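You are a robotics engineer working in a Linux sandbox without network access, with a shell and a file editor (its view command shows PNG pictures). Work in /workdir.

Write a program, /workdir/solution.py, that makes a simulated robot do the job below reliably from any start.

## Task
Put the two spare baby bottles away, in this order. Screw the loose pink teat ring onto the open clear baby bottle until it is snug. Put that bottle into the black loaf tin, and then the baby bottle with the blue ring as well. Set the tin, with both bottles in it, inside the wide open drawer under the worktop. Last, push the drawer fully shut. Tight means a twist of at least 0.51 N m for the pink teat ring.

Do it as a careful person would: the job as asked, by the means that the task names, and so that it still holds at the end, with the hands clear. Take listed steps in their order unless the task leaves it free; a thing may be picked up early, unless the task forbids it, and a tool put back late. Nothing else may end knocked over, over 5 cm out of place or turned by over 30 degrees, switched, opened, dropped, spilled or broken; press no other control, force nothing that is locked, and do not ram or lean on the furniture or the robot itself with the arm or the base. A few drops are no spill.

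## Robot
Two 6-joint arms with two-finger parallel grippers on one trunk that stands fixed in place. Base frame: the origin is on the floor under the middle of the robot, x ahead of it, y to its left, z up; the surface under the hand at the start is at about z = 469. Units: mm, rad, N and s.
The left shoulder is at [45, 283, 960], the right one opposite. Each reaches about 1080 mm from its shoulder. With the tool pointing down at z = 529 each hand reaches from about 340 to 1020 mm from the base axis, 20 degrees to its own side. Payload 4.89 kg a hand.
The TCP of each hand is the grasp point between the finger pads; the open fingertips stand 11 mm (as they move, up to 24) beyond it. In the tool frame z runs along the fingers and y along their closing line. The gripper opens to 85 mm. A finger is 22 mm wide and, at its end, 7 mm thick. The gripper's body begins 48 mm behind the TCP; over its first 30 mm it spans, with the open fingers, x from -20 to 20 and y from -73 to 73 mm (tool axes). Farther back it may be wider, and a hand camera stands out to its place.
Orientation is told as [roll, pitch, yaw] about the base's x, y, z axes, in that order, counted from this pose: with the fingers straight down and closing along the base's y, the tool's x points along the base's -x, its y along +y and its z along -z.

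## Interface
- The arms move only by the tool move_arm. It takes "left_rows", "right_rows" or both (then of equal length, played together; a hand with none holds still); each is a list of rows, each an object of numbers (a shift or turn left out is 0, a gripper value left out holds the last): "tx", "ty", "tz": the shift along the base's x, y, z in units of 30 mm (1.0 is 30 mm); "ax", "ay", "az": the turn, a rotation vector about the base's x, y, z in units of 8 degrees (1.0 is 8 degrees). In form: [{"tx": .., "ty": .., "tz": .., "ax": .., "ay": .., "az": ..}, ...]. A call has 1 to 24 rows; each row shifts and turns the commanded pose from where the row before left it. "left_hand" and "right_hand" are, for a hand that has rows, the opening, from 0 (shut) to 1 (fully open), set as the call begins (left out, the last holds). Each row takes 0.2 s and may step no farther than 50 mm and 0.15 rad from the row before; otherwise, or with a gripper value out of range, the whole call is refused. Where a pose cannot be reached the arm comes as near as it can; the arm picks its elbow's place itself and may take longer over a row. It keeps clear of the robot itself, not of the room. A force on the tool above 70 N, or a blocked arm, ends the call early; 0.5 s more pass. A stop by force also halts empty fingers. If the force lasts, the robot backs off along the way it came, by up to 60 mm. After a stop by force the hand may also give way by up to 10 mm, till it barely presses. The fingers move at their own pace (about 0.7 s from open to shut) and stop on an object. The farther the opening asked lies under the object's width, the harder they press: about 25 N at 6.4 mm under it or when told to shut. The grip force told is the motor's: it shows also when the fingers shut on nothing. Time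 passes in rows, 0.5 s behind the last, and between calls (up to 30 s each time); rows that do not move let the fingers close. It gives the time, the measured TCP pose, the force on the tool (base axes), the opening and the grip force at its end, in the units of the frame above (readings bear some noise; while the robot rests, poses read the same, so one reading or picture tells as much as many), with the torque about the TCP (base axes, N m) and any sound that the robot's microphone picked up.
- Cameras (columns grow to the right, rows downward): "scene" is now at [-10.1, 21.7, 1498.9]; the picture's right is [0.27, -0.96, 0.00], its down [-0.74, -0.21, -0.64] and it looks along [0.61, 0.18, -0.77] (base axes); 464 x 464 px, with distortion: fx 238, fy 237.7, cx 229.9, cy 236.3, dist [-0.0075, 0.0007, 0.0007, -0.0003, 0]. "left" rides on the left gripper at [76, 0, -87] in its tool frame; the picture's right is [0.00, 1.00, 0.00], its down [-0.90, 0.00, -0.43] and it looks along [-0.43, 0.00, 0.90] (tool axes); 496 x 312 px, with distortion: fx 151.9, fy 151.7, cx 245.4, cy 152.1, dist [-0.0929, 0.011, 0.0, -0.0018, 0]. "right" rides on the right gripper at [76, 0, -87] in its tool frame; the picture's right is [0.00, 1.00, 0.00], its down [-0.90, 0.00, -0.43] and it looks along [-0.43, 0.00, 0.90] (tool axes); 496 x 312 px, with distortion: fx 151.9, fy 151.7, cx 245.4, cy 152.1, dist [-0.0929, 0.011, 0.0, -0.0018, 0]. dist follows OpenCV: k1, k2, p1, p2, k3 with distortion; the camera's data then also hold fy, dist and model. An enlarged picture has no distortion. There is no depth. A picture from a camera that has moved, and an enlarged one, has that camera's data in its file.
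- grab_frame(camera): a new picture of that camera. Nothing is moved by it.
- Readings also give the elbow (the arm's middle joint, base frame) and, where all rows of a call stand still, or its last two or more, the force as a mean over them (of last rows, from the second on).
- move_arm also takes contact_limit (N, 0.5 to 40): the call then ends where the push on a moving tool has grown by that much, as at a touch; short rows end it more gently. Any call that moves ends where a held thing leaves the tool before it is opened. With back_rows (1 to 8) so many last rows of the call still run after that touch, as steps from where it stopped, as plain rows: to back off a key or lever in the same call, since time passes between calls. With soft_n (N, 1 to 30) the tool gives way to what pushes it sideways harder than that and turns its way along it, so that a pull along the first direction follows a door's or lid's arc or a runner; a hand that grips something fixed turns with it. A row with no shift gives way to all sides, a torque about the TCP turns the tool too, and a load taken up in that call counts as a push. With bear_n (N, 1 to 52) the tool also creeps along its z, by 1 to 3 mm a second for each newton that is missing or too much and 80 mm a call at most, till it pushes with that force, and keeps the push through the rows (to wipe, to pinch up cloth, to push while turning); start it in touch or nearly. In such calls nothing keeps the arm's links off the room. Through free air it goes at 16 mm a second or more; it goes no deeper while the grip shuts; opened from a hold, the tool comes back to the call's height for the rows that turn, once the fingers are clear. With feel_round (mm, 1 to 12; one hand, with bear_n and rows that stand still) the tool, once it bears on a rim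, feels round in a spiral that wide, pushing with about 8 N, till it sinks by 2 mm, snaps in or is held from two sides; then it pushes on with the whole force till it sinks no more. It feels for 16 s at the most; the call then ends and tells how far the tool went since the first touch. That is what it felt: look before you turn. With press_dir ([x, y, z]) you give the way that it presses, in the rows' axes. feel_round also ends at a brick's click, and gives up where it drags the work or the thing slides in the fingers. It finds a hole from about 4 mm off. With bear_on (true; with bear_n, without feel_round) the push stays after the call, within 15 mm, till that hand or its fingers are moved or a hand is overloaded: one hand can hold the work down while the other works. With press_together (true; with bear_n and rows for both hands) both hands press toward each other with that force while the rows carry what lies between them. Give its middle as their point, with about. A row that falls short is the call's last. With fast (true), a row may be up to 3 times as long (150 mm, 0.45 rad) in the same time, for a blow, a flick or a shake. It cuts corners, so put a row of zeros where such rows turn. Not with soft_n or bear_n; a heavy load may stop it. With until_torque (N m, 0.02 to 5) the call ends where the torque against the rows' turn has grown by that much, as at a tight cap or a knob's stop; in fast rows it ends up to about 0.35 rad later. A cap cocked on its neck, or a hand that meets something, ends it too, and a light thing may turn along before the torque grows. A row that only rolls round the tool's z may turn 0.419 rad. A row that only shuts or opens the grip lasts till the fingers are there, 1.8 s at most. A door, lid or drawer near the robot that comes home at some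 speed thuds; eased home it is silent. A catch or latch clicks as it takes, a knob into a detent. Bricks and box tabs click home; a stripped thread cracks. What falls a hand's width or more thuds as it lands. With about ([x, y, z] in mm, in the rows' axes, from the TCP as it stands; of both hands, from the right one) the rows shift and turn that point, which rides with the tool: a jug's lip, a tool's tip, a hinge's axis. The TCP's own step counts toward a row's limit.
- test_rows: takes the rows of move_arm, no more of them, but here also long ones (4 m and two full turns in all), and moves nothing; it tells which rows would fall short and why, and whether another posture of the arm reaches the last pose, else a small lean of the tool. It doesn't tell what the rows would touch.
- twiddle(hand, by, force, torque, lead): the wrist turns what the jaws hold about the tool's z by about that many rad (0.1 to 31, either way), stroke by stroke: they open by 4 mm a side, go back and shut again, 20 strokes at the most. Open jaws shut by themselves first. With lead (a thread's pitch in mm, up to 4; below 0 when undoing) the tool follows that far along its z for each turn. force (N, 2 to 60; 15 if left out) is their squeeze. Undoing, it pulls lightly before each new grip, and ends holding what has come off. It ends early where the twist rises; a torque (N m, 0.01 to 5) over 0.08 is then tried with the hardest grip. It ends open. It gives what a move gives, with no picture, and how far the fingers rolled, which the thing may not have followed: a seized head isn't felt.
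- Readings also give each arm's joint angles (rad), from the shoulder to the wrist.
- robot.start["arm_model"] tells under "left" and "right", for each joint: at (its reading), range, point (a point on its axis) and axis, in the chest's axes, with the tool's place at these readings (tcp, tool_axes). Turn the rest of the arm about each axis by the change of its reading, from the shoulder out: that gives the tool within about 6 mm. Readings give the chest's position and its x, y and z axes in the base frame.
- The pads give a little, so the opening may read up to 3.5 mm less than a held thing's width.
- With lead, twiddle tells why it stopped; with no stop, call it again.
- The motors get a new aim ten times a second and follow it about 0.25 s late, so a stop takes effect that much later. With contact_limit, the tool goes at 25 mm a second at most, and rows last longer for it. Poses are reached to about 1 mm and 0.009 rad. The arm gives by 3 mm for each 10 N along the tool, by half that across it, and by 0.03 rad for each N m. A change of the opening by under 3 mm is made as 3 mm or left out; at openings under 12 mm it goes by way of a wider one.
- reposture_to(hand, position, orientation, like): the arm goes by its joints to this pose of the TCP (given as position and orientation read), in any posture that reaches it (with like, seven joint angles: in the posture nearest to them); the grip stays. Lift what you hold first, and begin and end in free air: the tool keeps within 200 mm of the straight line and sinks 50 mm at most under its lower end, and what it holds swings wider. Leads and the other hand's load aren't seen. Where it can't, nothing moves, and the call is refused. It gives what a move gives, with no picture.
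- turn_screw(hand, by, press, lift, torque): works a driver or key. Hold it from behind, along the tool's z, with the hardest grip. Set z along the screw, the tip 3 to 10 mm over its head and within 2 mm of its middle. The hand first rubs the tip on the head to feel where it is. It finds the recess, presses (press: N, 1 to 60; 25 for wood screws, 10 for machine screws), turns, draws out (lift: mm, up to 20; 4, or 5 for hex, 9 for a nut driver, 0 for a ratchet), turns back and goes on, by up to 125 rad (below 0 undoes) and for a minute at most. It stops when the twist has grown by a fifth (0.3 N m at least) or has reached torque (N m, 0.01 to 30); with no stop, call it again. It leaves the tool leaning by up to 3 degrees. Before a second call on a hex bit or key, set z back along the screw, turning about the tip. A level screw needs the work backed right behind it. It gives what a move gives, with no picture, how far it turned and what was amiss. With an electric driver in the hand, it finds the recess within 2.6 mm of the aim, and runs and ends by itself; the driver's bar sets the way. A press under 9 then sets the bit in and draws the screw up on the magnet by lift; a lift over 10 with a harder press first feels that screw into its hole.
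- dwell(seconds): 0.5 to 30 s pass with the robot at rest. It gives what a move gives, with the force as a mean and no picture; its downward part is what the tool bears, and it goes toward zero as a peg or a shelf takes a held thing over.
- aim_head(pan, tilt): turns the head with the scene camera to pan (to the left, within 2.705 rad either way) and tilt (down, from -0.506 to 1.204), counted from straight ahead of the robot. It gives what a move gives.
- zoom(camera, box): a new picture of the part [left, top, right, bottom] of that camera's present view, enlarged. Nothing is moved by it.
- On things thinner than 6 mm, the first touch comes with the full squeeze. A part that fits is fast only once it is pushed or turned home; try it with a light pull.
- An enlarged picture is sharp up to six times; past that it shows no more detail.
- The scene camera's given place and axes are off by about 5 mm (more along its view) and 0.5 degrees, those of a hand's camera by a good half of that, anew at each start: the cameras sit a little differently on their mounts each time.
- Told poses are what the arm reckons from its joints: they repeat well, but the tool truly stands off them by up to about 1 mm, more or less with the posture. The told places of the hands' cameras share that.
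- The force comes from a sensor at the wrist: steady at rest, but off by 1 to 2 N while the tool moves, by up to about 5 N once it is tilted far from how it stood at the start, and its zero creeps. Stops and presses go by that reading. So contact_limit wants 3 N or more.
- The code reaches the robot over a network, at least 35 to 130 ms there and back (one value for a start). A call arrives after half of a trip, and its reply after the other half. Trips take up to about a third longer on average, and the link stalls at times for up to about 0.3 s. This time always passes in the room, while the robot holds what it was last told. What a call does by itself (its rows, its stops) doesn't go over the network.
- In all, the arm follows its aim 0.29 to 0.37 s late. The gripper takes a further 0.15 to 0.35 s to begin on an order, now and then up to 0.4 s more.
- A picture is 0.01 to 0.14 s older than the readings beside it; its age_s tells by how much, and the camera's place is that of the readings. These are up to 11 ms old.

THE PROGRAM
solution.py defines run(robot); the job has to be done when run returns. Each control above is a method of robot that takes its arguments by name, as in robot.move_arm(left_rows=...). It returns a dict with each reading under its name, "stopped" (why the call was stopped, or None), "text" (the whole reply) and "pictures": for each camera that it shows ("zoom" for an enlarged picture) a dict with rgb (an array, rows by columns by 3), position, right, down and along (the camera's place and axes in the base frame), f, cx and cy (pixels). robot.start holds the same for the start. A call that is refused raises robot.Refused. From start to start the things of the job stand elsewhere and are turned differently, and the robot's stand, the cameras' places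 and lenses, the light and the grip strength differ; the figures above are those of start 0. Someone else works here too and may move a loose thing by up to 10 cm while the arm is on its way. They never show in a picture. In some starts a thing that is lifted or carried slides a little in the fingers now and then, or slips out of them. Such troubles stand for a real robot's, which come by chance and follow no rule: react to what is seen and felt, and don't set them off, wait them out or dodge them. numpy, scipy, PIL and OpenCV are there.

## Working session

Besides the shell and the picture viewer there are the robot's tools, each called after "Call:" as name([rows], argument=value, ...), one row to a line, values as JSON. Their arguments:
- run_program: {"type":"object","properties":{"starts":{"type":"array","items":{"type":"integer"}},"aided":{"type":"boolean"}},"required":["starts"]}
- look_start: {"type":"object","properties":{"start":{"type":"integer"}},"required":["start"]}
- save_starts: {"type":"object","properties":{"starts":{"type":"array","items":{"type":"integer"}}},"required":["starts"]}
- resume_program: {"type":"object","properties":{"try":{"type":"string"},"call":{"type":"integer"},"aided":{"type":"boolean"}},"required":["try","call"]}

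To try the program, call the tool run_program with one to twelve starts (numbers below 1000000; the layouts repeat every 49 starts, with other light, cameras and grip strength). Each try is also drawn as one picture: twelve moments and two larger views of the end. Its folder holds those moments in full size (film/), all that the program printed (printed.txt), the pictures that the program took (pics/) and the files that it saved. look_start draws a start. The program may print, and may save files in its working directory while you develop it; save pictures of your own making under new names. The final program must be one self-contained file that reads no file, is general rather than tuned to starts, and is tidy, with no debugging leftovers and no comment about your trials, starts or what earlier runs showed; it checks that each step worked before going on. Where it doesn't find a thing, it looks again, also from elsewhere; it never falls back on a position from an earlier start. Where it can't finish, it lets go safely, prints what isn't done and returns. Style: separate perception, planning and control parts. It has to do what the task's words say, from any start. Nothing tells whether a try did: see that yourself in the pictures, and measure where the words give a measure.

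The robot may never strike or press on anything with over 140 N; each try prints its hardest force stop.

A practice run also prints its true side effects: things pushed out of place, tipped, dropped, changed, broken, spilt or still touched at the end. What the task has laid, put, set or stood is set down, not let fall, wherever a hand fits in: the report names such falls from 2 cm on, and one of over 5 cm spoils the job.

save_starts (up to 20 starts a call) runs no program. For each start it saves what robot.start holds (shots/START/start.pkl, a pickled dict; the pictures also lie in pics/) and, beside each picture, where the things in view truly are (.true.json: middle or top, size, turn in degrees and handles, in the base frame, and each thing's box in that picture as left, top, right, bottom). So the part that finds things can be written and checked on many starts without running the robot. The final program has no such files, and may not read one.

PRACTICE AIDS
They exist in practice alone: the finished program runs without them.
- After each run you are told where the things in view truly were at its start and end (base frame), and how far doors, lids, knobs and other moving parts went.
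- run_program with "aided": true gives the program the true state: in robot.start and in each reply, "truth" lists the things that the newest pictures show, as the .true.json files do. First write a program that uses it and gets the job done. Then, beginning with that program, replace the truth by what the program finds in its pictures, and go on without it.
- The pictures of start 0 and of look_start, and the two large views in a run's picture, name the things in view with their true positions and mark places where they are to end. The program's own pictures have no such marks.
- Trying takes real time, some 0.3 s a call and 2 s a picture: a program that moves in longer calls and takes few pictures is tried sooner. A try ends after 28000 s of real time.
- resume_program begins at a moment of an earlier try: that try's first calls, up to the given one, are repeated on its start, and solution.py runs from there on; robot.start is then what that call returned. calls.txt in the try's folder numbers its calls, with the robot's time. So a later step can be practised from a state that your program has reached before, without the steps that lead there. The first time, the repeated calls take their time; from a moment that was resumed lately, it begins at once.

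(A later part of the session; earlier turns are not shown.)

Call:
run_program(starts=[338,340,341,342,315,316,330,331,364,365,379,389], aided=true)

```text
start 338: the program ran to its end; ended at 499 s after 237 calls; force stops 0; side effects: none; picture: runs/026_start338/film.png
truly, at the start (base frame, mm): pink baby bottle middle [931.0, 41.0, 966.0], turned 139.0 degrees; loaf tin top [899.0, -132.0, 914.0], turned 21.0 degrees; chilled milk bottle middle [967.0, -335.0, 966.0], turned -176.0 degrees; loaf tin middle [899.0, -132.0, 945.0], turned 21.0 degrees; wide middle drawer inside top [540.0, 130.0, 469.0], turned -90.0 degrees; wide middle drawer middle [473.0, 130.0, 519.0], slid to 420.0 (shut 0.0, open 420.0); pink teat ring middle [770.0, 190.0, 935.0], turned -90.0 degrees
truly, at the end (base frame, mm): pink baby bottle middle [966.0, 141.0, 529.0], turned 117.0 degrees; chilled milk bottle middle [846.0, 108.0, 529.0], turned 163.0 degrees; loaf tin middle [908.0, 125.0, 504.0], turned 15.0 degrees; wide middle drawer middle [893.0, 130.0, 519.0], slid to -0.0 (shut 0.0, open 420.0)
truly, parts that move: wide middle drawer slides from 0 (shut) to 420 (open) mm: 420 at the start, -0 to 420 on the way, -0 at the end; wide top drawer slides from 0 (shut) to 420 (open) mm: 0 at the start, 0 to 0 on the way, 0 at the end
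Done.
clock 499 cpu 66 pics 76

start 340: the program ran to its end; ended at 501 s after 234 calls; force stops 0; side effects: none; picture: runs/026_start340/film.png
truly, at the start (base frame, mm): pink baby bottle middle [1052.0, 79.0, 966.0], turned 70.0 degrees; loaf tin top [957.0, -50.0, 914.0], turned 178.0 degrees; chilled milk bottle middle [1074.0, -173.0, 966.0], turned 19.0 degrees; loaf tin middle [957.0, -50.0, 945.0], turned 178.0 degrees; wide middle drawer inside top [590.0, 180.0, 469.0], turned -90.0 degrees; wide middle drawer middle [523.0, 180.0, 519.0], slid to 420.0 (shut 0.0, open 420.0); pink teat ring middle [820.0, 240.0, 935.0], turned -90.0 degrees
truly, at the end (base frame, mm): pink baby bottle middle [1015.0, 138.0, 529.0], turned 22.0 degrees; chilled milk bottle middle [886.0, 106.0, 529.0], turned -23.0 degrees; loaf tin middle [955.0, 120.0, 504.0], turned -165.0 degrees; wide middle drawer middle [943.0, 180.0, 519.0], slid to -0.0 (shut 0.0, open 420.0)
truly, parts that move: wide middle drawer slides from 0 (shut) to 420 (open) mm: 420 at the start, -0 to 420 on the way, -0 at the end; wide top drawer slides from 0 (shut) to 420 (open) mm: 0 at the start, 0 to 0 on the way, 0 at the end
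Done.
clock 501 cpu 61 pics 76

start 341: the program ran to its end; ended at 434 s after 209 calls; force stops 0; side effects: none; picture: runs/026_start341/film.png
truly, at the start (base frame, mm): pink baby bottle middle [1023.0, 94.0, 966.0], turned 27.0 degrees; loaf tin top [830.0, -130.0, 914.0], turned -174.0 degrees; chilled milk bottle middle [905.0, -387.0, 966.0], turned 32.0 degrees; loaf tin middle [830.0, -130.0, 945.0], turned -174.0 degrees; wide middle drawer inside top [590.0, 180.0, 469.0], turned -90.0 degrees; wide middle drawer middle [523.0, 180.0, 519.0], slid to 420.0 (shut 0.0, open 420.0)
truly, at the end (base frame, mm): pink baby bottle middle [1017.0, 177.0, 529.0], turned 22.0 degrees; chilled milk bottle middle [891.0, 180.0, 529.0], turned 27.0 degrees; loaf tin middle [955.0, 179.0, 504.0], turned 180.0 degrees; wide middle drawer middle [943.0, 180.0, 519.0], slid to -0.0 (shut 0.0, open 420.0)
truly, parts that move: wide middle drawer slides from 0 (shut) to 420 (open) mm: 420 at the start, -0 to 420 on the way, -0 at the end; wide top drawer slides from 0 (shut) to 420 (open) mm: 0 at the start, 0 to 0 on the way, 0 at the end
Done.
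clock 434 cpu 49 pics 67

start 342: the program ran to its end; ended at 287 s after 93 calls; force stops 0; side effects: none; picture: runs/026_start342/film.png
truly, at the start (base frame, mm): pink baby bottle middle [724.0, 101.0, 966.0], turned -52.0 degrees; loaf tin top [920.0, 25.0, 914.0], turned 42.0 degrees; chilled milk bottle middle [996.0, -224.0, 966.0], turned 71.0 degrees; loaf tin middle [920.0, 25.0, 945.0], turned 42.0 degrees; wide middle drawer inside top [540.0, 180.0, 469.0], turned -90.0 degrees; wide middle drawer middle [473.0, 180.0, 519.0], slid to 420.0 (shut 0.0, open 420.0); pink teat ring middle [770.0, 240.0, 935.0], turned -90.0 degrees
truly, at the end (base frame, mm): pink baby bottle middle [724.0, 101.0, 966.0], turned -52.0 degrees; loaf tin top [920.0, 25.0, 914.0], turned 42.0 degrees; chilled milk bottle middle [996.0, -224.0, 966.0], turned 71.0 degrees; loaf tin middle [920.0, 25.0, 945.0], turned 42.0 degrees; wide middle drawer inside top [540.0, 180.0, 469.0], turned -90.0 degrees; wide middle drawer middle [473.0, 180.0, 519.0], slid to 420.0 (shut 0.0, open 420.0)
truly, parts that move: wide middle drawer slides from 0 (shut) to 420 (open) mm: 420 at the start, 420 to 420 on the way, 420 at the end; steriliser lid turns from 0 (shut) to 88 (open) degrees: -0 at the start, -0 to -0 on the way, -0 at the end; steriliser start button slides from 0 (shut) to 3 (open) mm: -0 at the start, -0 to -0 on the way, -0 at the end; wide top drawer slides from 0 (shut) to 420 (open) mm: 0 at the start, 0 to 0 on the way, 0 at the end
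Setback: not found: open bottle
Setback: not found: open bottle
Setback: not found: open bottle
Setback: not found: open bottle
Not done: screw the pink ring on; put the pink bottle into the tin; put the blue bottle into the tin; set the tin in the drawer; push the drawer shut
clock 286 cpu 103 pics 41

start 315: the program ran to its end; ended at 488 s after 235 calls; force stops 0; side effects: none; picture: runs/026_start315/film.png
truly, at the start (base frame, mm): pink baby bottle middle [1038.0, 75.0, 966.0], turned 78.0 degrees; loaf tin top [1032.0, -116.0, 914.0], turned -158.0 degrees; chilled milk bottle middle [827.0, -313.0, 966.0], turned 113.0 degrees; loaf tin middle [1032.0, -116.0, 945.0], turned -158.0 degrees; wide middle drawer inside top [590.0, 130.0, 469.0], turned -90.0 degrees; wide middle drawer middle [523.0, 130.0, 519.0], slid to 420.0 (shut 0.0, open 420.0); pink teat ring middle [820.0, 190.0, 935.0], turned -90.0 degrees
truly, at the end (base frame, mm): pink baby bottle middle [1016.0, 124.0, 529.0], turned 105.0 degrees; chilled milk bottle middle [890.0, 125.0, 529.0], turned 151.0 degrees; loaf tin middle [954.0, 128.0, 504.0], turned 180.0 degrees; wide middle drawer middle [943.0, 130.0, 519.0], slid to -0.0 (shut 0.0, open 420.0)
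truly, parts that move: wide middle drawer slides from 0 (shut) to 420 (open) mm: 420 at the start, -0 to 420 on the way, -0 at the end; wide top drawer slides from 0 (shut) to 420 (open) mm: 0 at the start, 0 to 0 on the way, 0 at the end
Done.
clock 488 cpu 59 pics 76

start 316: the program ran to its end; ended at 588 s after 287 calls; force stops 0; side effects: none; picture: runs/026_start316/film.png
truly, at the start (base frame, mm): pink baby bottle middle [833.0, 239.0, 966.0], turned 68.0 degrees; chilled milk bottle middle [1064.0, -149.0, 966.0], turned 52.0 degrees; loaf tin middle [1019.0, 330.0, 945.0], turned 100.0 degrees; wide middle drawer inside top [502.0, 49.0, 469.0], turned -45.0 degrees; wide middle drawer middle [455.0, 2.0, 519.0], slid to 420.0 (shut 0.0, open 420.0); banana middle [758.0, 451.0, 1087.0]; wire fruit stand middle [739.0, 477.0, 1106.0], turned -45.0 degrees; pink teat ring middle [622.0, 255.0, 935.0], turned -45.0 degrees; banana middle [786.0, 416.0, 956.0]; orange stacking cup middle [463.0, 682.0, 1000.0], turned -45.0 degrees; orange stacking cup middle [463.0, 682.0, 978.0], turned -45.0 degrees; orange stacking cup middle [463.0, 682.0, 957.0], turned -45.0 degrees
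truly, at the end (base frame, mm): pink baby bottle middle [739.0, 368.0, 529.0], turned 76.0 degrees; chilled milk bottle middle [774.0, 248.0, 529.0], turned 57.0 degrees; loaf tin middle [758.0, 306.0, 504.0], turned 105.0 degrees; wide middle drawer middle [752.0, 299.0, 519.0], slid to -0.0 (shut 0.0, open 420.0); orange stacking cup middle [463.0, 682.0, 1000.0], turned -45.0 degrees; orange stacking cup middle [463.0, 682.0, 978.0], turned -45.0 degrees; wire fruit stand middle [739.0, 477.0, 1106.0], turned -45.0 degrees; orange stacking cup middle [463.0, 682.0, 957.0], turned -45.0 degrees; banana middle [758.0, 451.0, 1087.0]; steriliser lid middle [379.0, 818.0, 1084.0], turned to -0.0 degrees (shut 0.0, open 88.0); pink bottle teat middle [404.0, 769.0, 1004.0], turned -45.0 degrees; steriliser start button middle [307.0, 726.0, 954.0], slid to -0.0 (shut 0.0, open 3.0)
truly, parts that move: wide middle drawer slides from 0 (shut) to 420 (open) mm: 420 at the start, -0 to 420 on the way, -0 at the end; wide top drawer slides from 0 (shut) to 420 (open) mm: 0 at the start, 0 to 0 on the way, 0 at the end; steriliser lid turns from 0 (shut) to 88 (open) degrees: -0 at the start, -0 to -0 on the way, -0 at the end; steriliser start button slides from 0 (shut) to 3 (open) mm: -0 at the start, -0 to -0 on the way, -0 at the end
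Setback: the open bottle is not where it was
Done.
clock 588 cpu 90 pics 99

start 330: the program ran to its end; ended at 531 s after 256 calls; force stops 0; side effects: none; picture: runs/026_start330/film.png
truly, at the start (base frame, mm): pink baby bottle middle [876.0, 243.0, 966.0], turned 93.0 degrees; loaf tin top [1073.0, 276.0, 914.0], turned 129.0 degrees; chilled milk bottle middle [945.0, 159.0, 966.0], turned 171.0 degrees; loaf tin middle [1073.0, 276.0, 945.0], turned 129.0 degrees; wide middle drawer inside top [502.0, 49.0, 469.0], turned -45.0 degrees; wide middle drawer middle [455.0, 2.0, 519.0], slid to 420.0 (shut 0.0, open 420.0); wire fruit stand middle [739.0, 477.0, 1106.0], turned -45.0 degrees; banana middle [758.0, 451.0, 1087.0]; orange stacking cup middle [463.0, 682.0, 1000.0], turned -45.0 degrees; orange stacking cup middle [463.0, 682.0, 978.0], turned -45.0 degrees; pink teat ring middle [622.0, 255.0, 935.0], turned -45.0 degrees; orange stacking cup middle [463.0, 682.0, 957.0], turned -45.0 degrees; banana middle [786.0, 416.0, 956.0]; pink bottle teat middle [404.0, 769.0, 1004.0], turned -45.0 degrees; steriliser lid middle [379.0, 818.0, 1084.0], turned to -0.0 degrees (shut 0.0, open 88.0); steriliser start button middle [307.0, 726.0, 954.0], slid to -0.0 (shut 0.0, open 3.0)
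truly, at the end (base frame, mm): pink baby bottle middle [740.0, 254.0, 529.0], turned 93.0 degrees; chilled milk bottle middle [772.0, 371.0, 529.0], turned 174.0 degrees; loaf tin middle [760.0, 309.0, 504.0], turned 74.0 degrees; wide middle drawer middle [752.0, 299.0, 519.0], slid to -0.0 (shut 0.0, open 420.0); wire fruit stand middle [739.0, 477.0, 1106.0], turned -45.0 degrees; banana middle [758.0, 451.0, 1087.0]; orange stacking cup middle [463.0, 682.0, 1000.0], turned -45.0 degrees; orange stacking cup middle [463.0, 682.0, 978.0], turned -45.0 degrees; orange stacking cup middle [463.0, 682.0, 957.0], turned -45.0 degrees; banana middle [786.0, 416.0, 956.0]
truly, parts that move: wide middle drawer slides from 0 (shut) to 420 (open) mm: 420 at the start, -0 to 420 on the way, -0 at the end; steriliser lid turns from 0 (shut) to 88 (open) degrees: -0 at the start, -0 to -0 on the way, -0 at the end; steriliser start button slides from 0 (shut) to 3 (open) mm: -0 at the start, -0 to -0 on the way, -0 at the end; wide top drawer slides from 0 (shut) to 420 (open) mm: 0 at the start, 0 to 0 on the way, 0 at the end
Done.
clock 531 cpu 76 pics 85

start 331: the program ran to its end; ended at 499 s after 234 calls; force stops 0; side effects: none; picture: runs/026_start331/film.png
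truly, at the start (base frame, mm): pink baby bottle middle [1035.0, 128.0, 966.0], turned 21.0 degrees; loaf tin top [886.0, -41.0, 914.0], turned 6.0 degrees; chilled milk bottle middle [1012.0, -369.0, 966.0], turned 104.0 degrees; loaf tin middle [886.0, -41.0, 945.0], turned 6.0 degrees; wide middle drawer inside top [640.0, 180.0, 469.0], turned -90.0 degrees; wide middle drawer middle [573.0, 180.0, 519.0], slid to 420.0 (shut 0.0, open 420.0)
truly, at the end (base frame, mm): pink baby bottle middle [942.0, 176.0, 529.0], turned 73.0 degrees; chilled milk bottle middle [1065.0, 180.0, 529.0], turned 172.0 degrees; loaf tin middle [1006.0, 179.0, 504.0], turned 0.0 degrees; wide middle drawer middle [993.0, 180.0, 519.0], slid to -0.0 (shut 0.0, open 420.0)
truly, parts that move: wide middle drawer slides from 0 (shut) to 420 (open) mm: 420 at the start, -0 to 420 on the way, -0 at the end; wide top drawer slides from 0 (shut) to 420 (open) mm: 0 at the start, 0 to 0 on the way, 0 at the end
Done.
clock 499 cpu 53 pics 76

start 364: the program ran to its end; ended at 508 s after 235 calls; force stops 0; side effects: none; picture: runs/026_start364/film.png
truly, at the start (base frame, mm): pink baby bottle middle [1038.0, 75.0, 966.0], turned 78.0 degrees; loaf tin top [1032.0, -116.0, 914.0], turned -158.0 degrees; chilled milk bottle middle [827.0, -313.0, 966.0], turned 113.0 degrees; loaf tin middle [1032.0, -116.0, 945.0], turned -158.0 degrees; wide middle drawer inside top [590.0, 130.0, 469.0], turned -90.0 degrees; wide middle drawer middle [523.0, 130.0, 519.0], slid to 420.0 (shut 0.0, open 420.0); blue teat ring middle [827.0, -313.0, 1037.0], turned 113.0 degrees
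truly, at the end (base frame, mm): pink baby bottle middle [1015.0, 128.0, 529.0], turned 116.0 degrees; chilled milk bottle middle [888.0, 129.0, 529.0], turned 151.0 degrees; loaf tin middle [953.0, 131.0, 504.0], turned -180.0 degrees; wide middle drawer middle [943.0, 130.0, 519.0], slid to -0.0 (shut 0.0, open 420.0)
truly, parts that move: wide middle drawer slides from 0 (shut) to 420 (open) mm: 420 at the start, -0 to 420 on the way, -0 at the end; wide top drawer slides from 0 (shut) to 420 (open) mm: 0 at the start, 0 to 0 on the way, 0 at the end
Done.
clock 508 cpu 59 pics 76

start 365: the program ran to its end; ended at 461 s after 224 calls; force stops 0; side effects: none; picture: runs/026_start365/film.png
truly, at the start (base frame, mm): pink baby bottle middle [833.0, 239.0, 966.0], turned 68.0 degrees; chilled milk bottle middle [1064.0, -149.0, 966.0], turned 52.0 degrees; loaf tin middle [1019.0, 330.0, 945.0], turned 100.0 degrees; wide middle drawer inside top [502.0, 49.0, 469.0], turned -45.0 degrees; wide middle drawer middle [455.0, 2.0, 519.0], slid to 420.0 (shut 0.0, open 420.0); wire fruit stand middle [739.0, 477.0, 1106.0], turned -45.0 degrees; banana middle [758.0, 451.0, 1087.0]; banana middle [786.0, 416.0, 956.0]; orange stacking cup middle [463.0, 682.0, 1000.0], turned -45.0 degrees; orange stacking cup middle [463.0, 682.0, 978.0], turned -45.0 degrees; pink teat ring middle [622.0, 255.0, 935.0], turned -45.0 degrees; orange stacking cup middle [463.0, 682.0, 957.0], turned -45.0 degrees; pink bottle teat middle [404.0, 769.0, 1004.0], turned -45.0 degrees; steriliser lid middle [379.0, 818.0, 1084.0], turned to -0.0 degrees (shut 0.0, open 88.0); glass worktop saver middle [424.0, 764.0, 914.0], turned -45.0 degrees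; pink dummy middle [424.0, 849.0, 997.0], turned -45.0 degrees
truly, at the end (base frame, mm): pink baby bottle middle [762.0, 368.0, 529.0], turned 90.0 degrees; chilled milk bottle middle [758.0, 242.0, 529.0], turned 56.0 degrees; loaf tin middle [760.0, 305.0, 504.0], turned 90.0 degrees; wide middle drawer middle [752.0, 299.0, 519.0], slid to -0.0 (shut 0.0, open 420.0); wire fruit stand middle [739.0, 477.0, 1106.0], turned -45.0 degrees; banana middle [758.0, 451.0, 1087.0]; orange stacking cup middle [463.0, 682.0, 1000.0], turned -45.0 degrees; orange stacking cup middle [463.0, 682.0, 978.0], turned -45.0 degrees; orange stacking cup middle [463.0, 682.0, 957.0], turned -45.0 degrees; banana middle [786.0, 416.0, 956.0]
truly, parts that move: wide middle drawer slides from 0 (shut) to 420 (open) mm: 420 at the start, -0 to 420 on the way, -0 at the end; steriliser lid turns from 0 (shut) to 88 (open) degrees: -0 at the start, -0 to -0 on the way, -0 at the end; wide top drawer slides from 0 (shut) to 420 (open) mm: 0 at the start, 0 to 0 on the way, 0 at the end
Done.
clock 461 cpu 58 pics 76

start 379: the program ran to its end; ended at 556 s after 269 calls; force stops 0; side effects: none; picture: runs/026_start379/film.png
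truly, at the start (base frame, mm): pink baby bottle middle [876.0, 243.0, 966.0], turned 93.0 degrees; chilled milk bottle middle [945.0, 159.0, 966.0], turned 171.0 degrees; loaf tin middle [1073.0, 276.0, 945.0], turned 129.0 degrees; wide middle drawer inside top [502.0, 49.0, 469.0], turned -45.0 degrees; wide middle drawer middle [455.0, 2.0, 519.0], slid to 420.0 (shut 0.0, open 420.0); pink teat ring middle [622.0, 255.0, 935.0], turned -45.0 degrees; wire fruit stand middle [739.0, 477.0, 1106.0], turned -45.0 degrees; banana middle [758.0, 451.0, 1087.0]; orange stacking cup middle [463.0, 682.0, 1000.0], turned -45.0 degrees; orange stacking cup middle [463.0, 682.0, 978.0], turned -45.0 degrees; banana middle [786.0, 416.0, 956.0]; orange stacking cup middle [463.0, 682.0, 957.0], turned -45.0 degrees
truly, at the end (base frame, mm): pink baby bottle middle [771.0, 246.0, 529.0], turned 81.0 degrees; chilled milk bottle middle [736.0, 369.0, 529.0], turned 178.0 degrees; loaf tin middle [756.0, 308.0, 504.0], turned 105.0 degrees; wide middle drawer middle [752.0, 299.0, 519.0], slid to -0.0 (shut 0.0, open 420.0); orange stacking cup middle [463.0, 682.0, 1000.0], turned -45.0 degrees; orange stacking cup middle [463.0, 682.0, 978.0], turned -45.0 degrees; wire fruit stand middle [739.0, 477.0, 1106.0], turned -45.0 degrees; orange stacking cup middle [463.0, 682.0, 957.0], turned -45.0 degrees; banana middle [758.0, 451.0, 1087.0]; steriliser lid middle [379.0, 818.0, 1084.0], turned to -0.0 degrees (shut 0.0, open 88.0); pink bottle teat middle [404.0, 769.0, 1004.0], turned -45.0 degrees; steriliser start button middle [307.0, 726.0, 954.0], slid to -0.0 (shut 0.0, open 3.0); glass worktop saver middle [424.0, 764.0, 914.0], turned -45.0 degrees
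truly, parts that move: wide middle drawer slides from 0 (shut) to 420 (open) mm: 420 at the start, -0 to 420 on the way, -0 at the end; steriliser lid turns from 0 (shut) to 88 (open) degrees: -0 at the start, -0 to -0 on the way, -0 at the end; steriliser start button slides from 0 (shut) to 3 (open) mm: -0 at the start, -0 to -0 on the way, -0 at the end; wide top drawer slides from 0 (shut) to 420 (open) mm: 0 at the start, 0 to 0 on the way, 0 at the end; glazed cupboard left door turns from 0 (shut) to 100 (open) degrees: 0 at the start, 0 to 0 on the way, 0 at the end; glazed cupboard right door turns from 0 (shut) to 100 (open) degrees: 0 at the start, 0 to 0 on the way, 0 at the end
Setback: the open bottle is not where it was
Done.
clock 556 cpu 86 pics 90

start 389: the program ran to its end; ended at 505 s after 235 calls; force stops 0; side effects: none; picture: runs/026_start389/film.png
truly, at the start (base frame, mm): pink baby bottle middle [1052.0, 79.0, 966.0], turned 70.0 degrees; loaf tin top [957.0, -50.0, 914.0], turned 178.0 degrees; chilled milk bottle middle [1074.0, -173.0, 966.0], turned 19.0 degrees; loaf tin middle [957.0, -50.0, 945.0], turned 178.0 degrees; wide middle drawer inside top [590.0, 180.0, 469.0], turned -90.0 degrees; wide middle drawer middle [523.0, 180.0, 519.0], slid to 420.0 (shut 0.0, open 420.0)
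truly, at the end (base frame, mm): pink baby bottle middle [1016.0, 133.0, 529.0], turned 24.0 degrees; chilled milk bottle middle [894.0, 107.0, 529.0], turned -24.0 degrees; loaf tin middle [948.0, 118.0, 504.0], turned -165.0 degrees; wide middle drawer middle [943.0, 180.0, 519.0], slid to -0.0 (shut 0.0, open 420.0)
truly, parts that move: wide middle drawer slides from 0 (shut) to 420 (open) mm: 420 at the start, -0 to 420 on the way, -0 at the end; wide top drawer slides from 0 (shut) to 420 (open) mm: 0 at the start, 0 to 0 on the way, 0 at the end
Done.
clock 505 cpu 58 pics 76
```

```bash
cd /workdir; ls; grep -n search runs/026_start342/log.txt | head -50; ls runs/026_start342 runs/026_start342/pics; cat runs/026_start342/printed.txt | tail -20
```

```text
__pycache__
build.sh
cam.py
data.py
fake.py
fakeall.sh
hm71.pkl
hm71t.pkl
mont.py
mp.py
o0.pkl
o1
o1.pkl
o2
pics
prof.py
runs
sec.py
sec2.py
shots
sol_023.py
solution.py
src
src_v2
start0
sub.py
t_clut.py
t_clut2.py
t_clut3.py
t_d.py
t_d2.py
t_d3.py
t_fit.py
t_fm.py
t_fm2.py
t_fm3.py
t_glob.py
t_held.py
t_kin.py
t_lines.py
t_marg.py
t_neck.py
t_neck2.py
t_open.py
t_open2.py
t_open3.py
t_open4.py
t_open5.py
t_pad.py
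t_plan.py
t_plate.py
t_q.py
t_room.py
t_side.py
t_stat.py
t_top.py
t_v.py
t_v1.py
t_why.py
t_x.py
tab.py
view
1:   4.2 search 3 pics 18s: loaf tin q0.61 s1.1 err 5.7 dz 0 yaw 0.7; blue bottle q0.32 s1.2 err 913.2 dz 0 BIG; pink ring q0.48 s2.5 err 3.2 dz 0; open bottle q0.06 s1.6 err 6.2 dz 0
3:  34.8 search 3 pics 14s: loaf tin q0.57 s2.9 err 5.5 dz 0 yaw 0.1; blue bottle q0.56 s2.0 err 4.8 dz 0; pink ring q0.52 s3.0 err 1.4 dz 0; open bottle q0.09 s1.6 err 10.0 dz 0 BIG
4:  55.8 search 5 pics 11s: loaf tin q0.56 s4.9 err 5.0 dz 0 yaw -0.0; blue bottle q0.55 s4.0 err 4.2 dz 0; pink ring q0.51 s4.2 err 0.5 dz 0 (stale); open bottle q0.07 s2.6 err 5.3 dz 0
5:  83.6 search 7 pics 15s: loaf tin q0.56 s6.9 err 5.1 dz 0 yaw 0.1; blue bottle q0.57 s6.0 err 5.1 dz 0; pink ring q0.51 s6.2 err 1.3 dz 0; open bottle q0.11 s3.8 err 3.0 dz 0
7: 116.8 search 3 pics 2s: open bottle q0.11 s2.5 err 4.5 dz 0
8: 134.6 search 5 pics 4s: open bottle q0.08 s2.1 err 632.0 dz 0 BIG
9: 154.3 search 7 pics 5s: open bottle q-0.30 s4.3 err 619.0 dz 0 BIG
11: 178.2 search 3 pics 2s: open bottle q0.14 s1.2 err 601.2 dz 0 BIG
12: 196.0 search 5 pics 4s: open bottle q0.17 s0.3 err 688.5 dz 0 BIG
13: 215.6 search 7 pics 5s: open bottle q0.11 s4.4 err 2.8 dz 0
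15: 238.5 search 3 pics 6s: loaf tin q0.57 s3.0 err 5.0 dz 0 yaw 0.3; blue bottle q0.54 s3.0 err 4.4 dz 0; pink ring q0.49 s3.0 err 1.7 dz 0 (stale); open bottle q0.09 s1.1 err 630.1 dz 0 BIG
16: 260.3 search 5 pics 11s: loaf tin q0.54 s5.0 err 5.1 dz 0 yaw -0.2; blue bottle q0.54 s5.0 err 3.9 dz 0; pink ring q0.48 s4.0 err 0.8 dz 0 (stale); open bottle q0.07 s1.2 err 523.9 dz 0 BIG
17: 286.5 search 7 pics 17s: loaf tin q0.54 s6.8 err 4.8 dz 0 yaw 0.1; blue bottle q0.54 s6.1 err 4.5 dz 0; pink ring q0.49 s6.0 err 1.1 dz 0; open bottle q-0.02 s4.1 err 630.6 dz 0 BIG
runs/026_start342:
calls.txt
clutter007.pkl
clutter015.pkl
clutter024.pkl
clutter033.pkl
clutter041.pkl
film
film.png
log.txt
p001_first.pkl
p002_first.pkl
p003_first.pkl
p004_first.pkl
p005_first.pkl
p006_survey.pkl
p007_survey.pkl
p008_survey.pkl
p009_survey.pkl
p010_survey.pkl
p011_survey.pkl
p012_survey.pkl
p013_survey.pkl
p014_survey.pkl
p015_survey.pkl
p016_watch.pkl
p017_survey.pkl
p018_survey.pkl
p019_survey.pkl
p020_survey.pkl
p021_survey.pkl
p022_survey.pkl
p023_survey.pkl
p024_survey.pkl
p025_watch.pkl
p026_survey.pkl
p027_survey.pkl
p028_survey.pkl
p029_survey.pkl
p030_survey.pkl
p031_survey.pkl
p032_survey.pkl
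p033_survey.pkl
p034_survey.pkl
p035_survey.pkl
p036_survey.pkl
p037_survey.pkl
p038_survey.pkl
p039_survey.pkl
p040_survey.pkl
p041_survey.pkl
pics
printed.txt
solution.py

runs/026_start342/pics:
000_left.json
000_left.png
000_right.json
000_right.png
000_scene.json
000_scene.png
001_zoom.json
001_zoom.png
002_zoom.json
002_zoom.png
004_scene.json
004_scene.png
005_zoom.json
005_zoom.png
010_scene.json
010_scene.png
011_zoom.json
011_zoom.png
013_left.json
013_left.png
017_right.json
017_right.png
022_left.json
022_left.png
026_right.json
026_right.png
030_left.json
030_left.png
034_right.json
034_right.png
037_zoom.json
037_zoom.png
040_scene.json
040_scene.png
041_zoom.json
041_zoom.png
043_left.json
043_left.png
047_right.json
047_right.png
052_left.json
052_left.png
056_right.json
056_right.png
060_left.json
060_left.png
064_right.json
064_right.png
066_zoom.json
066_zoom.png
069_scene.json
069_scene.png
070_zoom.json
070_zoom.png
072_left.json
072_left.png
076_right.json
076_right.png
080_left.json
080_left.png
083_right.json
083_right.png
087_left.json
087_left.png
091_right.json
091_right.png
095_scene.json
095_scene.png
096_zoom.json
096_zoom.png
098_left.json
098_left.png
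101_right.json
101_right.png
105_left.json
105_left.png
109_right.json
109_right.png
113_left.json
113_left.png
116_right.json
116_right.png
Setback: not found: open bottle
Setback: not found: open bottle
Setback: not found: open bottle
Setback: not found: open bottle
Not done: screw the pink ring on; put the pink bottle into the tin; put the blue bottle into the tin; set the tin in the drawer; push the drawer shut
clock 286 cpu 103 pics 41
```

```bash
cd /workdir; wc -l src/*; cat src/c_fit.py
```

```text
    80 src/_c_camera_v1.py
  1523 src/_truth_v1.py
   158 src/a_model.py
   105 src/b_kin.py
   116 src/c_camera.py
   356 src/c_fit.py
    95 src/c_scene.py
   181 src/c_see.py
   651 src/d_plan.py
    28 src/e1.py
    27 src/e2.py
    17 src/e3.py
    13 src/e4.py
    15 src/e5.py
    16 src/e6.py
     9 src/e7.py
    32 src/e8.py
   283 src/e_ctrl.py
   250 src/f_job.py
    68 src/x_lib.py
    95 src/z_dev.py
    78 src/z_truth.py
  4196 total
# Tones: weights of red, green and blue. Patterns: weights of the left, the middle and the right of an edge.
LIGHT, PINKISH, BLUISH, MILKY = (1 / 3, 1 / 3, 1 / 3), (1.0, -2.0, 1.0), (-1.0, 0.0, 1.0), (-0.7, 0.3, 1.4)
STEP, DROP, DARK_LINE, BRIGHT_LINE = (1, 0, -1), (-1, 0, 1), (1, -2, 1), (-1, 2, -1)


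@dataclass
class Edge:
    """A line (N, K, 3) that N trial poses would show, and the contrast that is expected across it.

    A line with a weight below zero is one that they would not show.
    """
    points: np.ndarray
    tone: tuple
    pattern: tuple
    usual: float               # the contrast that counts half
    weight: float = 1.0
    either_way: bool = False


def evidence(picture, edges, reach):
    """For each trial pose, how well its edges match the picture (up to 1) and what share of them is in view."""
    match = seen = whole = 0.0
    for edge in edges:
        pixels = picture.project(edge.points).astype(np.float32)
        steps, middles = np.diff(pixels, axis=1), (pixels[:, 1:] + pixels[:, :-1]) / 2
        points = (edge.points[:, 1:] + edge.points[:, :-1]) / 2
        shown = picture.shows(points, middles)
        left = np.nan_to_num(steps[..., ::-1] * np.float32([reach, -reach]) / (length(steps)[..., None] + 1e-6))
        tone, middles = picture.tone(edge.tone, 0.5 * reach), np.nan_to_num(middles)
        contrast = sum(weight * cv2.remap(tone, middles + side * left, None, cv2.INTER_LINEAR, borderMode=cv2.BORDER_REPLICATE)
                       for side, weight in zip((1, 0, -1), edge.pattern) if weight)
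        contrast = np.abs(contrast) if edge.either_way else contrast
        spans = edge.weight * length(np.cross(np.diff(edge.points, axis=1), unit(points - origin(picture.pose))))
        match += (spans * shown * contrast / (np.abs(contrast) + edge.usual)).sum(1)
        if edge.weight > 0:
            seen += (spans * shown).sum(1)
            whole += spans.sum(1)
    return match / whole, seen / whole


def refine(score, start, spread, rounds=6, count=160):
    """Values near the start that score best, found by drawing ever closer round the best of each round."""
    random, middle, shape = np.random.default_rng(0), np.asarray(start, float), np.diag(np.square(spread))
    for _ in range(rounds):
        trials = random.multivariate_normal(middle, shape, count)
        trials[0] = middle
        best = trials[np.argsort(-score(trials))[:count // 10]]
        middle, shape = best.mean(0), 0.1 * shape + 1.2 * np.cov(best.T)
    return middle


def peaks(score, trials, apart, count):
    """The trials that score best, no two of them closer than given in every value."""
    values = np.concatenate([score(trials[start:start + 2000]) for start in range(0, len(trials), 2000)])
    best = []
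    while len(best) < count and np.isfinite(values).any():
        best.append(trials[np.argmax(values)])
        values[(np.abs(trials - best[-1]) < apart).all(1)] = -np.inf
    return best


def poses_at(values, z):
    """Upright frames from rows of x, y and perhaps yaw."""
    values = np.asarray(values)
    return frame(vec(values[..., 0], values[..., 1], z), values[..., 2] if values.shape[-1] > 2 else 0.0)


# ---- the room

def mirrored(*lines):
    """Lines on the left half of the drawer, and their twins on the right half."""
    return list(lines) + [((b[0], -b[1], b[2]), (a[0], -a[1], a[2]), *rest) for a, b, *rest in lines]


# From, to, pattern, usual contrast, weight. A step is lighter on the left of its way.
ROOM_LINES = mirrored(
    ((WALL_U, 0, UPSTAND_Z), (WALL_U, 800, UPSTAND_Z), STEP, 0.4, 0.6),
    ((WORKTOP_EDGE_U, 0, WORKTOP_Z - 1), (WORKTOP_EDGE_U, 700, WORKTOP_Z - 1), STEP, 0.1, 0.5),
    ((FRONTS_U, PANEL_HALF, DRAWER_TOP_Z + 3), (FRONTS_U, 0, DRAWER_TOP_Z + 3), STEP, 0.2, 1.0),
    ((FRONTS_U, PANEL_HALF + 3, DRAWER_TOP_Z + 15), (FRONTS_U, PANEL_HALF + 3, 850), DARK_LINE, 0.1, 2.0),
    ((UPPER_HANDLE_U, 0, UPPER_HANDLE_Z), (UPPER_HANDLE_U, UPPER_HANDLE_HALF, UPPER_HANDLE_Z), DARK_LINE, 0.3, 1.5),
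    ((UPPER_HANDLE_U, 224, UPPER_HANDLE_Z), (FRONTS_U, 224, UPPER_HANDLE_Z), DARK_LINE, 0.3, 4.0),
    ((PANEL_IN_U, 0, DRAWER_TOP_Z), (PANEL_IN_U, PANEL_HALF, DRAWER_TOP_Z), STEP, 0.15, 1.0),
    ((PANEL_IN_U, PANEL_HALF - 3, DRAWER_TOP_Z), (PANEL_OUT_U, PANEL_HALF - 3, DRAWER_TOP_Z), STEP, 0.15, 6.0),
    ((PANEL_OUT_U, PANEL_HALF, DRAWER_TOP_Z), (PANEL_OUT_U, 0, DRAWER_TOP_Z), STEP, 0.15, 1.0),
    ((PANEL_IN_U, DRAWER_HALF, DRAWER_SIDE_Z), (UPPER_HANDLE_U, DRAWER_HALF, DRAWER_SIDE_Z), STEP, 0.15, 1.0),
)


def room_match(picture, rooms, reach):
    """How well the kitchen's lines fit a picture, for each of the trial room frames."""
    edges = [Edge(placed(rooms, np.linspace(a, b, 2 + int(math.dist(a, b) / (30 * reach)))), LIGHT, *rest) for a, b, *rest in ROOM_LINES]
    return evidence(picture, edges, reach)[0]


def mounts_at(values):
    mounts = frame(values[..., :3])
    mounts[..., :3, :3] = Rotation.from_rotvec(values[..., 3:]).as_matrix()
    return mounts


def find_mount(picture, room):
    """The small shift and turn of the head's camera on its mount with which its picture fits the room."""
    spread = np.array([5.0, 5.0, 8.0, 0.009, 0.009, 0.009])

    def score(reach):
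        return lambda values: (room_match(picture, picture.pose @ np.linalg.inv(picture.told @ mounts_at(values)) @ room, reach)
                               - 0.002 * dot(values / spread, values / spread))

    return mounts_at(refine(score(1.4), refine(score(2.5), np.zeros(6), spread * 1.5, 5, 300), spread * 0.5, 8, 300))


def find_room(pictures):
    """The room frame that fits the whole pictures best, and how well; the hands' cameras have the last word."""
    def score(reach, chosen=pictures):
        return lambda values: np.mean([room_match(picture, poses_at(values, 0.0), reach) for picture in chosen], 0)

    ahead, aside, yaw = combinations(np.arange(380.0, 800.0, 20.0), np.arange(-500.0, 501.0, 50.0), np.radians(np.arange(-66, 67, 3.0)))
    trials = np.c_[ahead * np.cos(yaw) - aside * np.sin(yaw), ahead * np.sin(yaw) + aside * np.cos(yaw), yaw]
    found = np.array([refine(score(2.5), peak, (25, 25, 0.03)) for peak in peaks(score(4.0), trials, (60, 60, 0.1), 4)])
    best = found[np.argmax(score(2.5)(found))]
    exact = score(1.6, [picture for picture in pictures if picture.camera in HANDS])
    best = refine(exact, best, (8, 8, 0.008))
    return poses_at(best, 0.0), exact(best[None])[0]


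# ---- the fingers

PAD_CORNERS = np.array([(-10, 43, -28.2), (-10, 43, 8.4), (12, 43, 8.4), (12, 48.8, 8.4), (12, 48.8, -28.2), (12, 43, -28.2), (12, 43, 8.4)])


def find_hand_mount(picture, tool):
    """The shift of a hand's camera on its mount with which the open finger pads fit its picture."""
    picture = picture.hidden_by(np.zeros((0, 4)))
    line = np.vstack([np.linspace(a, b, 2 + int(length(a - b) / 3), endpoint=False) for a, b in zip(PAD_CORNERS, PAD_CORNERS[1:])])

    def score(reach):
        return lambda shifts: evidence(picture, [Edge(placed(tool @ frame(-shifts), line * [1, side, 1]), LIGHT, STEP, 0.2, either_way=True)
                                                 for side in (1, -1)], reach)[0]

    shift = refine(score(1.0), refine(score(2.0), np.zeros(3), (3, 3, 3), 4), (1, 1, 1), 4)
    return frame(picture.told[:3, :3].T @ tool[:3, :3] @ shift)


# ---- the things

BOTTLE_PROFILE = np.array([(26.2, 0), (28.7, 5), (28.7, 86), (NECK_RADIUS, 101), (NECK_RADIUS, BOTTLE_HEIGHT)])
BAND_PROFILE = np.array([(BAND_RADIUS, 0), (BAND_RADIUS, BAND_HEIGHT - 2), (BAND_RADIUS - 2, BAND_HEIGHT)])
HALO_PROFILE = np.array([(42.0, 0), (42.0, 60), (42.0, 118)])
TEAT_RADIUS = 17.0


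def round_points(feet, eye, radius, height, angle):
    """Points (N, K, 3) on upright round things; the angle counts from the side that faces the eye."""
    angle = angle + np.arctan2(*(eye - feet).T[1::-1])[:, None]
    return feet[:, None] + vec(radius * np.cos(angle), radius * np.sin(angle), height)


def circle(feet, eye, radius, height, spacing, half_angle=math.pi):
    return round_points(feet, eye, radius, height, np.linspace(-half_angle, half_angle, 3 + int(2 * half_angle * radius / spacing)))


def round_outline(feet, eye, profile, spacing):
    """The outline of a turned shape as the eye sees it, with the inside on its left."""
    (radius, height), sight = profile.T, eye - feet
    slope = np.diff(radius) / np.diff(height)
    grazing = np.arccos(np.clip((radius[:-1] + slope * (sight[:, 2:] - height[:-1])) / length(sight[:, :2])[:, None], -1, 1))
    angle = np.repeat(np.c_[np.zeros(len(feet)), grazing, math.pi * (sight[:, 2] > height[-1])], 2, axis=1)[:, 1:-1]
    radius, height = np.repeat(radius, 2), np.repeat(height, 2)
    spans = np.hypot(np.diff(height), radius[1:] * np.diff(angle).mean(0))
    marks = np.interp(np.linspace(0, spans.sum(), 2 + int(spans.sum() / spacing)), np.r_[0, np.cumsum(spans)], np.arange(len(radius)))
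    blend = np.maximum(1 - np.abs(np.r_[marks, marks[-2::-1]] - np.arange(len(radius))[:, None]), 0)
    side = np.r_[np.ones(len(marks)), -np.ones(len(marks) - 1)]
    return round_points(feet, eye, radius @ blend, height @ blend, side * (angle @ blend))


def tin_outline(poses, eye, spacing, inset=None):
    """The tin's outline as the eye sees it, or the line so far in from its rim; the inside is on the left."""
    corners = []
    eyes = np.einsum("nji,nj->ni", poses[:, :3, :3], eye - origin(poses))
    for quarter in range(4):
        out, on = frame(np.zeros(3), quarter * math.pi / 2)[:3, :2].T
        (rim, rim_half), (foot, foot_half) = (np.roll(half, quarter) - (inset or 1.5) for half in (TIN_HALF, TIN_FOOT_HALF))
        facing = (eyes @ out - foot > eyes[:, 2] * (rim - foot) / TIN_HEIGHT)[:, None] & (inset is None)
        for share in np.linspace(-1, 1, 2 + int(2 * rim_half / spacing)):
            corners.append(np.where(facing, foot * out + share * (foot_half - 8) * on, rim * out + share * (rim_half - 10) * on + TIN_HEIGHT * UP))
    return placed(poses, np.stack(corners + corners[:1], 1))


def edges_of(name, poses, eye, spacing):
    """The edges that a thing shows to the eye at each of the poses; the faint ones only at a fine spacing."""
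    feet = origin(poses)
    if name == TIN:
        return [Edge(tin_outline(poses, eye, 2.5 * spacing, inset), LIGHT, DROP, 0.25, weight)
                for inset, weight in ((None, 0.5), (1.5, 1.0), (9.5, 0.6))[:3 if spacing < 15 else 1]]
    if name == OPEN:
        outline, rim = round_outline(feet, eye, BOTTLE_PROFILE, spacing), circle(feet, eye, NECK_RADIUS - 0.5, BOTTLE_HEIGHT, spacing)
        if spacing < 5:
            return [Edge(outline, MILKY, STEP, 0.06, either_way=True), Edge(rim, LIGHT, BRIGHT_LINE, 0.05, 2.0 if spacing < 3 else 0.5)]
        return [Edge(outline, BLUISH, STEP, 0.02, 0.45), Edge(outline, PINKISH, STEP, 0.015, 0.3), Edge(outline, LIGHT, STEP, 0.05, 0.25)]
    feet, tone = feet + (name != RING) * RING_TIGHT_Z * UP, BLUISH if name == BLUE else PINKISH
    return [Edge(round_outline(feet, eye, BAND_PROFILE, spacing), tone, STEP, 0.2),
            Edge(circle(feet, eye, TEAT_RADIUS, BAND_HEIGHT, spacing, 1.7), tone, DROP, 0.2)]


# How well a thing's edges may fit where it is not.
CHANCE_QUALITY = {TIN: 0.2, OPEN: 0.1, RING: 0.15, PINK: 0.15, BLUE: 0.15}


@dataclass
class Match:
    """Where a thing fits some pictures best, how well, and how many pictures' worth of it is in view."""
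    pose: np.ndarray
    quality: float
    seen: float


def locate(name, pictures, places, z, expected=None):
    """The best fit of an upright thing at height z, near one of the trial places (x, y) or (x, y, yaw).

    Where the pictures leave a doubt, the place that was expected wins. With none expected, the faint
    open bottle has to stand free of other edges.
    """
    middle = np.r_[places[:, :2].mean(0), z + 60]

    def edges(poses, eye, spacing):
        lines = edges_of(name, poses, eye, spacing)
        if name == OPEN and expected is None and spacing > 5:
            lines.append(Edge(round_outline(origin(poses), eye, HALO_PROFILE, spacing), LIGHT, STEP, 0.2, -0.4, either_way=True))
        return lines

    def judge(values, reach, spacing):
        poses = poses_at(values, z)
        return np.sum([evidence(picture, edges(poses, origin(picture.pose), spacing), max(1.4, reach * picture.scale_at(middle)))
                       for picture in pictures], 0)

    def surprise(values):
        return 0.0 if expected is None else 0.06 - 0.06 / (1 + (length(values[:, :2] - expected[:2]) / 15) ** 2)

    def score(reach, spacing):
        return lambda values: np.array([1.0, -CHANCE_QUALITY[name]]) @ judge(values, reach, spacing) - surprise(values)

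    size = np.array([1.0, 1.0, 0.007])[:places.shape[1]]
    rough = peaks(score(8.0, 20.0) if name == TIN else score(5.0, 13.0), places, 25 * size, 4)
    rough += [] if expected is None else [expected]
    found = np.array([refine(score(3.0, 8.0), place, 5 * size, 3, 100) for place in rough])
    found = np.where([[length(places[:, :2] - place[:2]).min() < 12] for place in found], found, rough)
    best = found[np.argmax(score(2.5, 6.0)(found))]
    best = refine(score(1.0, 4.0), refine(score(1.5, 4.0), best, 6 * size, 4, 200), 1.5 * size, 3, 100)
    match, seen = judge(best[None], 2.5, 6.0)[:, 0]
    return Match(poses_at(best, z), match / max(seen, 0.3), seen)


def pinpoint(name, pictures, foot):
    """A bottle's foot and the quality of the fit, from pictures taken all round it by one camera.

    That camera's own error turns with it, so it is fitted along with the foot and drops out.
    """
    def score(reach, spacing):
        def of(values):
            total = 0.0
            for picture in pictures:
                right = unit(picture.pose[:3, 0] * [1, 1, 0])
                feet = vec(values[:, 0], values[:, 1], foot[2]) + values[:, 2:] @ [right, np.cross(UP, right)]
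                total += evidence(picture, edges_of(name, frame(feet), origin(picture.pose), spacing), reach * picture.scale_at(foot + 100 * UP))[0]
            return total / len(pictures) - 0.004 * dot(values[:, 2:], values[:, 2:])
        return of

    trials = np.column_stack(combinations(foot[0] + np.arange(-12, 13), foot[1] + np.arange(-12, 13), 0, 0))
    found = np.array([refine(score(1.0, 2.5), peak, (1.2,) * 4, 5, 200) for peak in peaks(score(1.6, 2.9), trials, 3, 3)])
    best = refine(score(0.7, 1.5), found[np.argmax(score(0.7, 1.5)(found))], (0.4,) * 4, 4, 120)
    return vec(best[0], best[1], foot[2]), score(0.7, 1.5)(best[None])[0]


def ring_in_hand(picture, foot):
    """Where the foot of a gripped ring lies at the expected height, and how far it has slid below that."""
    picture = picture.hidden_by(np.zeros((0, 4)))

    def score(reach, spacing):
        return lambda feet: evidence(picture, edges_of(RING, frame(feet), origin(picture.pose), spacing), reach * picture.scale_at(foot))[0]

    level, free = (refine(score(1.0, 2.0), refine(score(3.0, 4.0), foot, (3, 3, 5 * rise), 6, 250), (1, 1, rise), 5, 200) for rise in (0, 1))
    return level, foot[2] - free[2]


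# ---- the clutter

def disc(radius):
    return cv2.getStructuringElement(cv2.MORPH_ELLIPSE, (2 * round(radius / Clutter.CELL) + 1,) * 2)


def unusual(values, shown):
    """Values on the clutter map's cells, less the smooth trend that most of the shown ones follow."""
    u, v = np.indices(Clutter.SHAPE) / 100.0
    terms = np.stack([np.ones_like(u), u, v, u * u, u * v, v * v], -1)
    known, given = terms[shown][::5], values[shown][::5]
    off = given - np.median(given)
    for _ in range(6):
        usual = np.abs(off) < 2.5 * np.median(np.abs(off))
        trend = np.linalg.lstsq(known[usual], given[usual], rcond=None)[0]
        off = given - known @ trend
    return np.where(shown, values - terms @ trend, 0).astype(np.float32)


def filled(mask):
    """The mask with each of its larger patches filled out to its convex hull."""
    result = mask.astype(np.uint8)
    for outline in cv2.findContours(cv2.morphologyEx(result, cv2.MORPH_CLOSE, disc(15)), cv2.RETR_EXTERNAL, cv2.CHAIN_APPROX_SIMPLE)[0]:
        cv2.fillConvexPoly(result, cv2.convexHull(outline), 1)
    return result


def worktop_view(picture, scene):
    """Three masks of the clutter map's cells: seen bare, seen covered by something strange, covered by a known thing."""
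    cells = Clutter.cells()
    points = placed(scene.room, cells)
    pixels = picture.project(points).astype(np.float32)
    in_view = picture.shows(points, pixels) & (np.abs(cells[..., 0] - WORKTOP_MIDDLE_U) < 285)
    shown = in_view & picture.hidden_by(scene.spheres() + [0, 0, 0, 5]).shows(points, pixels)
    if shown.sum() < 500:
        return np.zeros((3,) + Clutter.SHAPE, bool)
    light, blue, pink = (unusual(cv2.remap(picture.tone(tone, blur), np.nan_to_num(pixels), None, cv2.INTER_LINEAR), shown)
                         for tone, blur in ((LIGHT, 0.5), (BLUISH, 2.0), (PINKISH, 2.0)))
    odd = (cv2.morphologyEx(light, cv2.MORPH_BLACKHAT, disc(10)) > 0.14) | (light < -0.65) | (np.abs(blue) > 0.06) | (np.abs(pink) > 0.25)
    strange = filled(odd & (cv2.erode(np.uint8(shown), disc(15)) > 0))
    strange = cv2.dilate(strange, disc(5 if picture.camera in HANDS else 10)) > 0
    return shown & ~strange & ~odd, shown & strange, cv2.dilate(np.uint8(in_view & ~shown), disc(15)) > 0


def map_clutter(close, distant, scene):
    """How high something strange may stand at each cell: up to where a camera saw bare worktop past it.

    Distant pictures blur thin things away, so they cannot overrule the close ones.
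    """
    cells = Clutter.cells()[..., :2]
    bare, strange, covered = np.stack([worktop_view(picture, scene) for picture in close + distant], 1)
    bare[len(close):] &= ~strange[:len(close)].any(0)
    eyes = [local(scene.room, origin(picture.pose)) - WORKTOP_Z * UP for picture in close + distant]

    def free_at(height):
        return np.any([seen[Clutter.cell_of(eye[:2] + (cells - eye[:2]) * eye[2] / (eye[2] - height))] & (eye[2] > height + 60)
                       for eye, seen in zip(eyes, bare)], 0)

    apart = np.ones(Clutter.SHAPE, bool)
    for x, y, _, radius in moved_spheres(np.linalg.inv(scene.room), scene.spheres()):
        apart &= length(cells - [x, y]) > radius + 15
    unseen = ~covered.any(0) & (cells[..., 0] > WORKTOP_EDGE_U + 150) & (cells[..., 0] < WALL_U - 20)
    standing = cv2.morphologyEx(np.uint8(apart & ~bare.any(0) & (strange.any(0) | unseen)), cv2.MORPH_OPEN, disc(15))
    overhanging = apart & (cv2.dilate(standing, disc(25)) > 0) & ~free_at(50.0)
    taken = cv2.morphologyEx(standing | overhanging, cv2.MORPH_OPEN, disc(5)) > 0
    heights = np.where(taken, Clutter.TALLEST, 0.0)
    for height in np.arange(Clutter.TALLEST - 40, 90, -30):
        heights[taken & (cv2.erode(np.uint8(free_at(height)), disc(5)) > 0)] = height
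    return Clutter(scene.room, heights)
```

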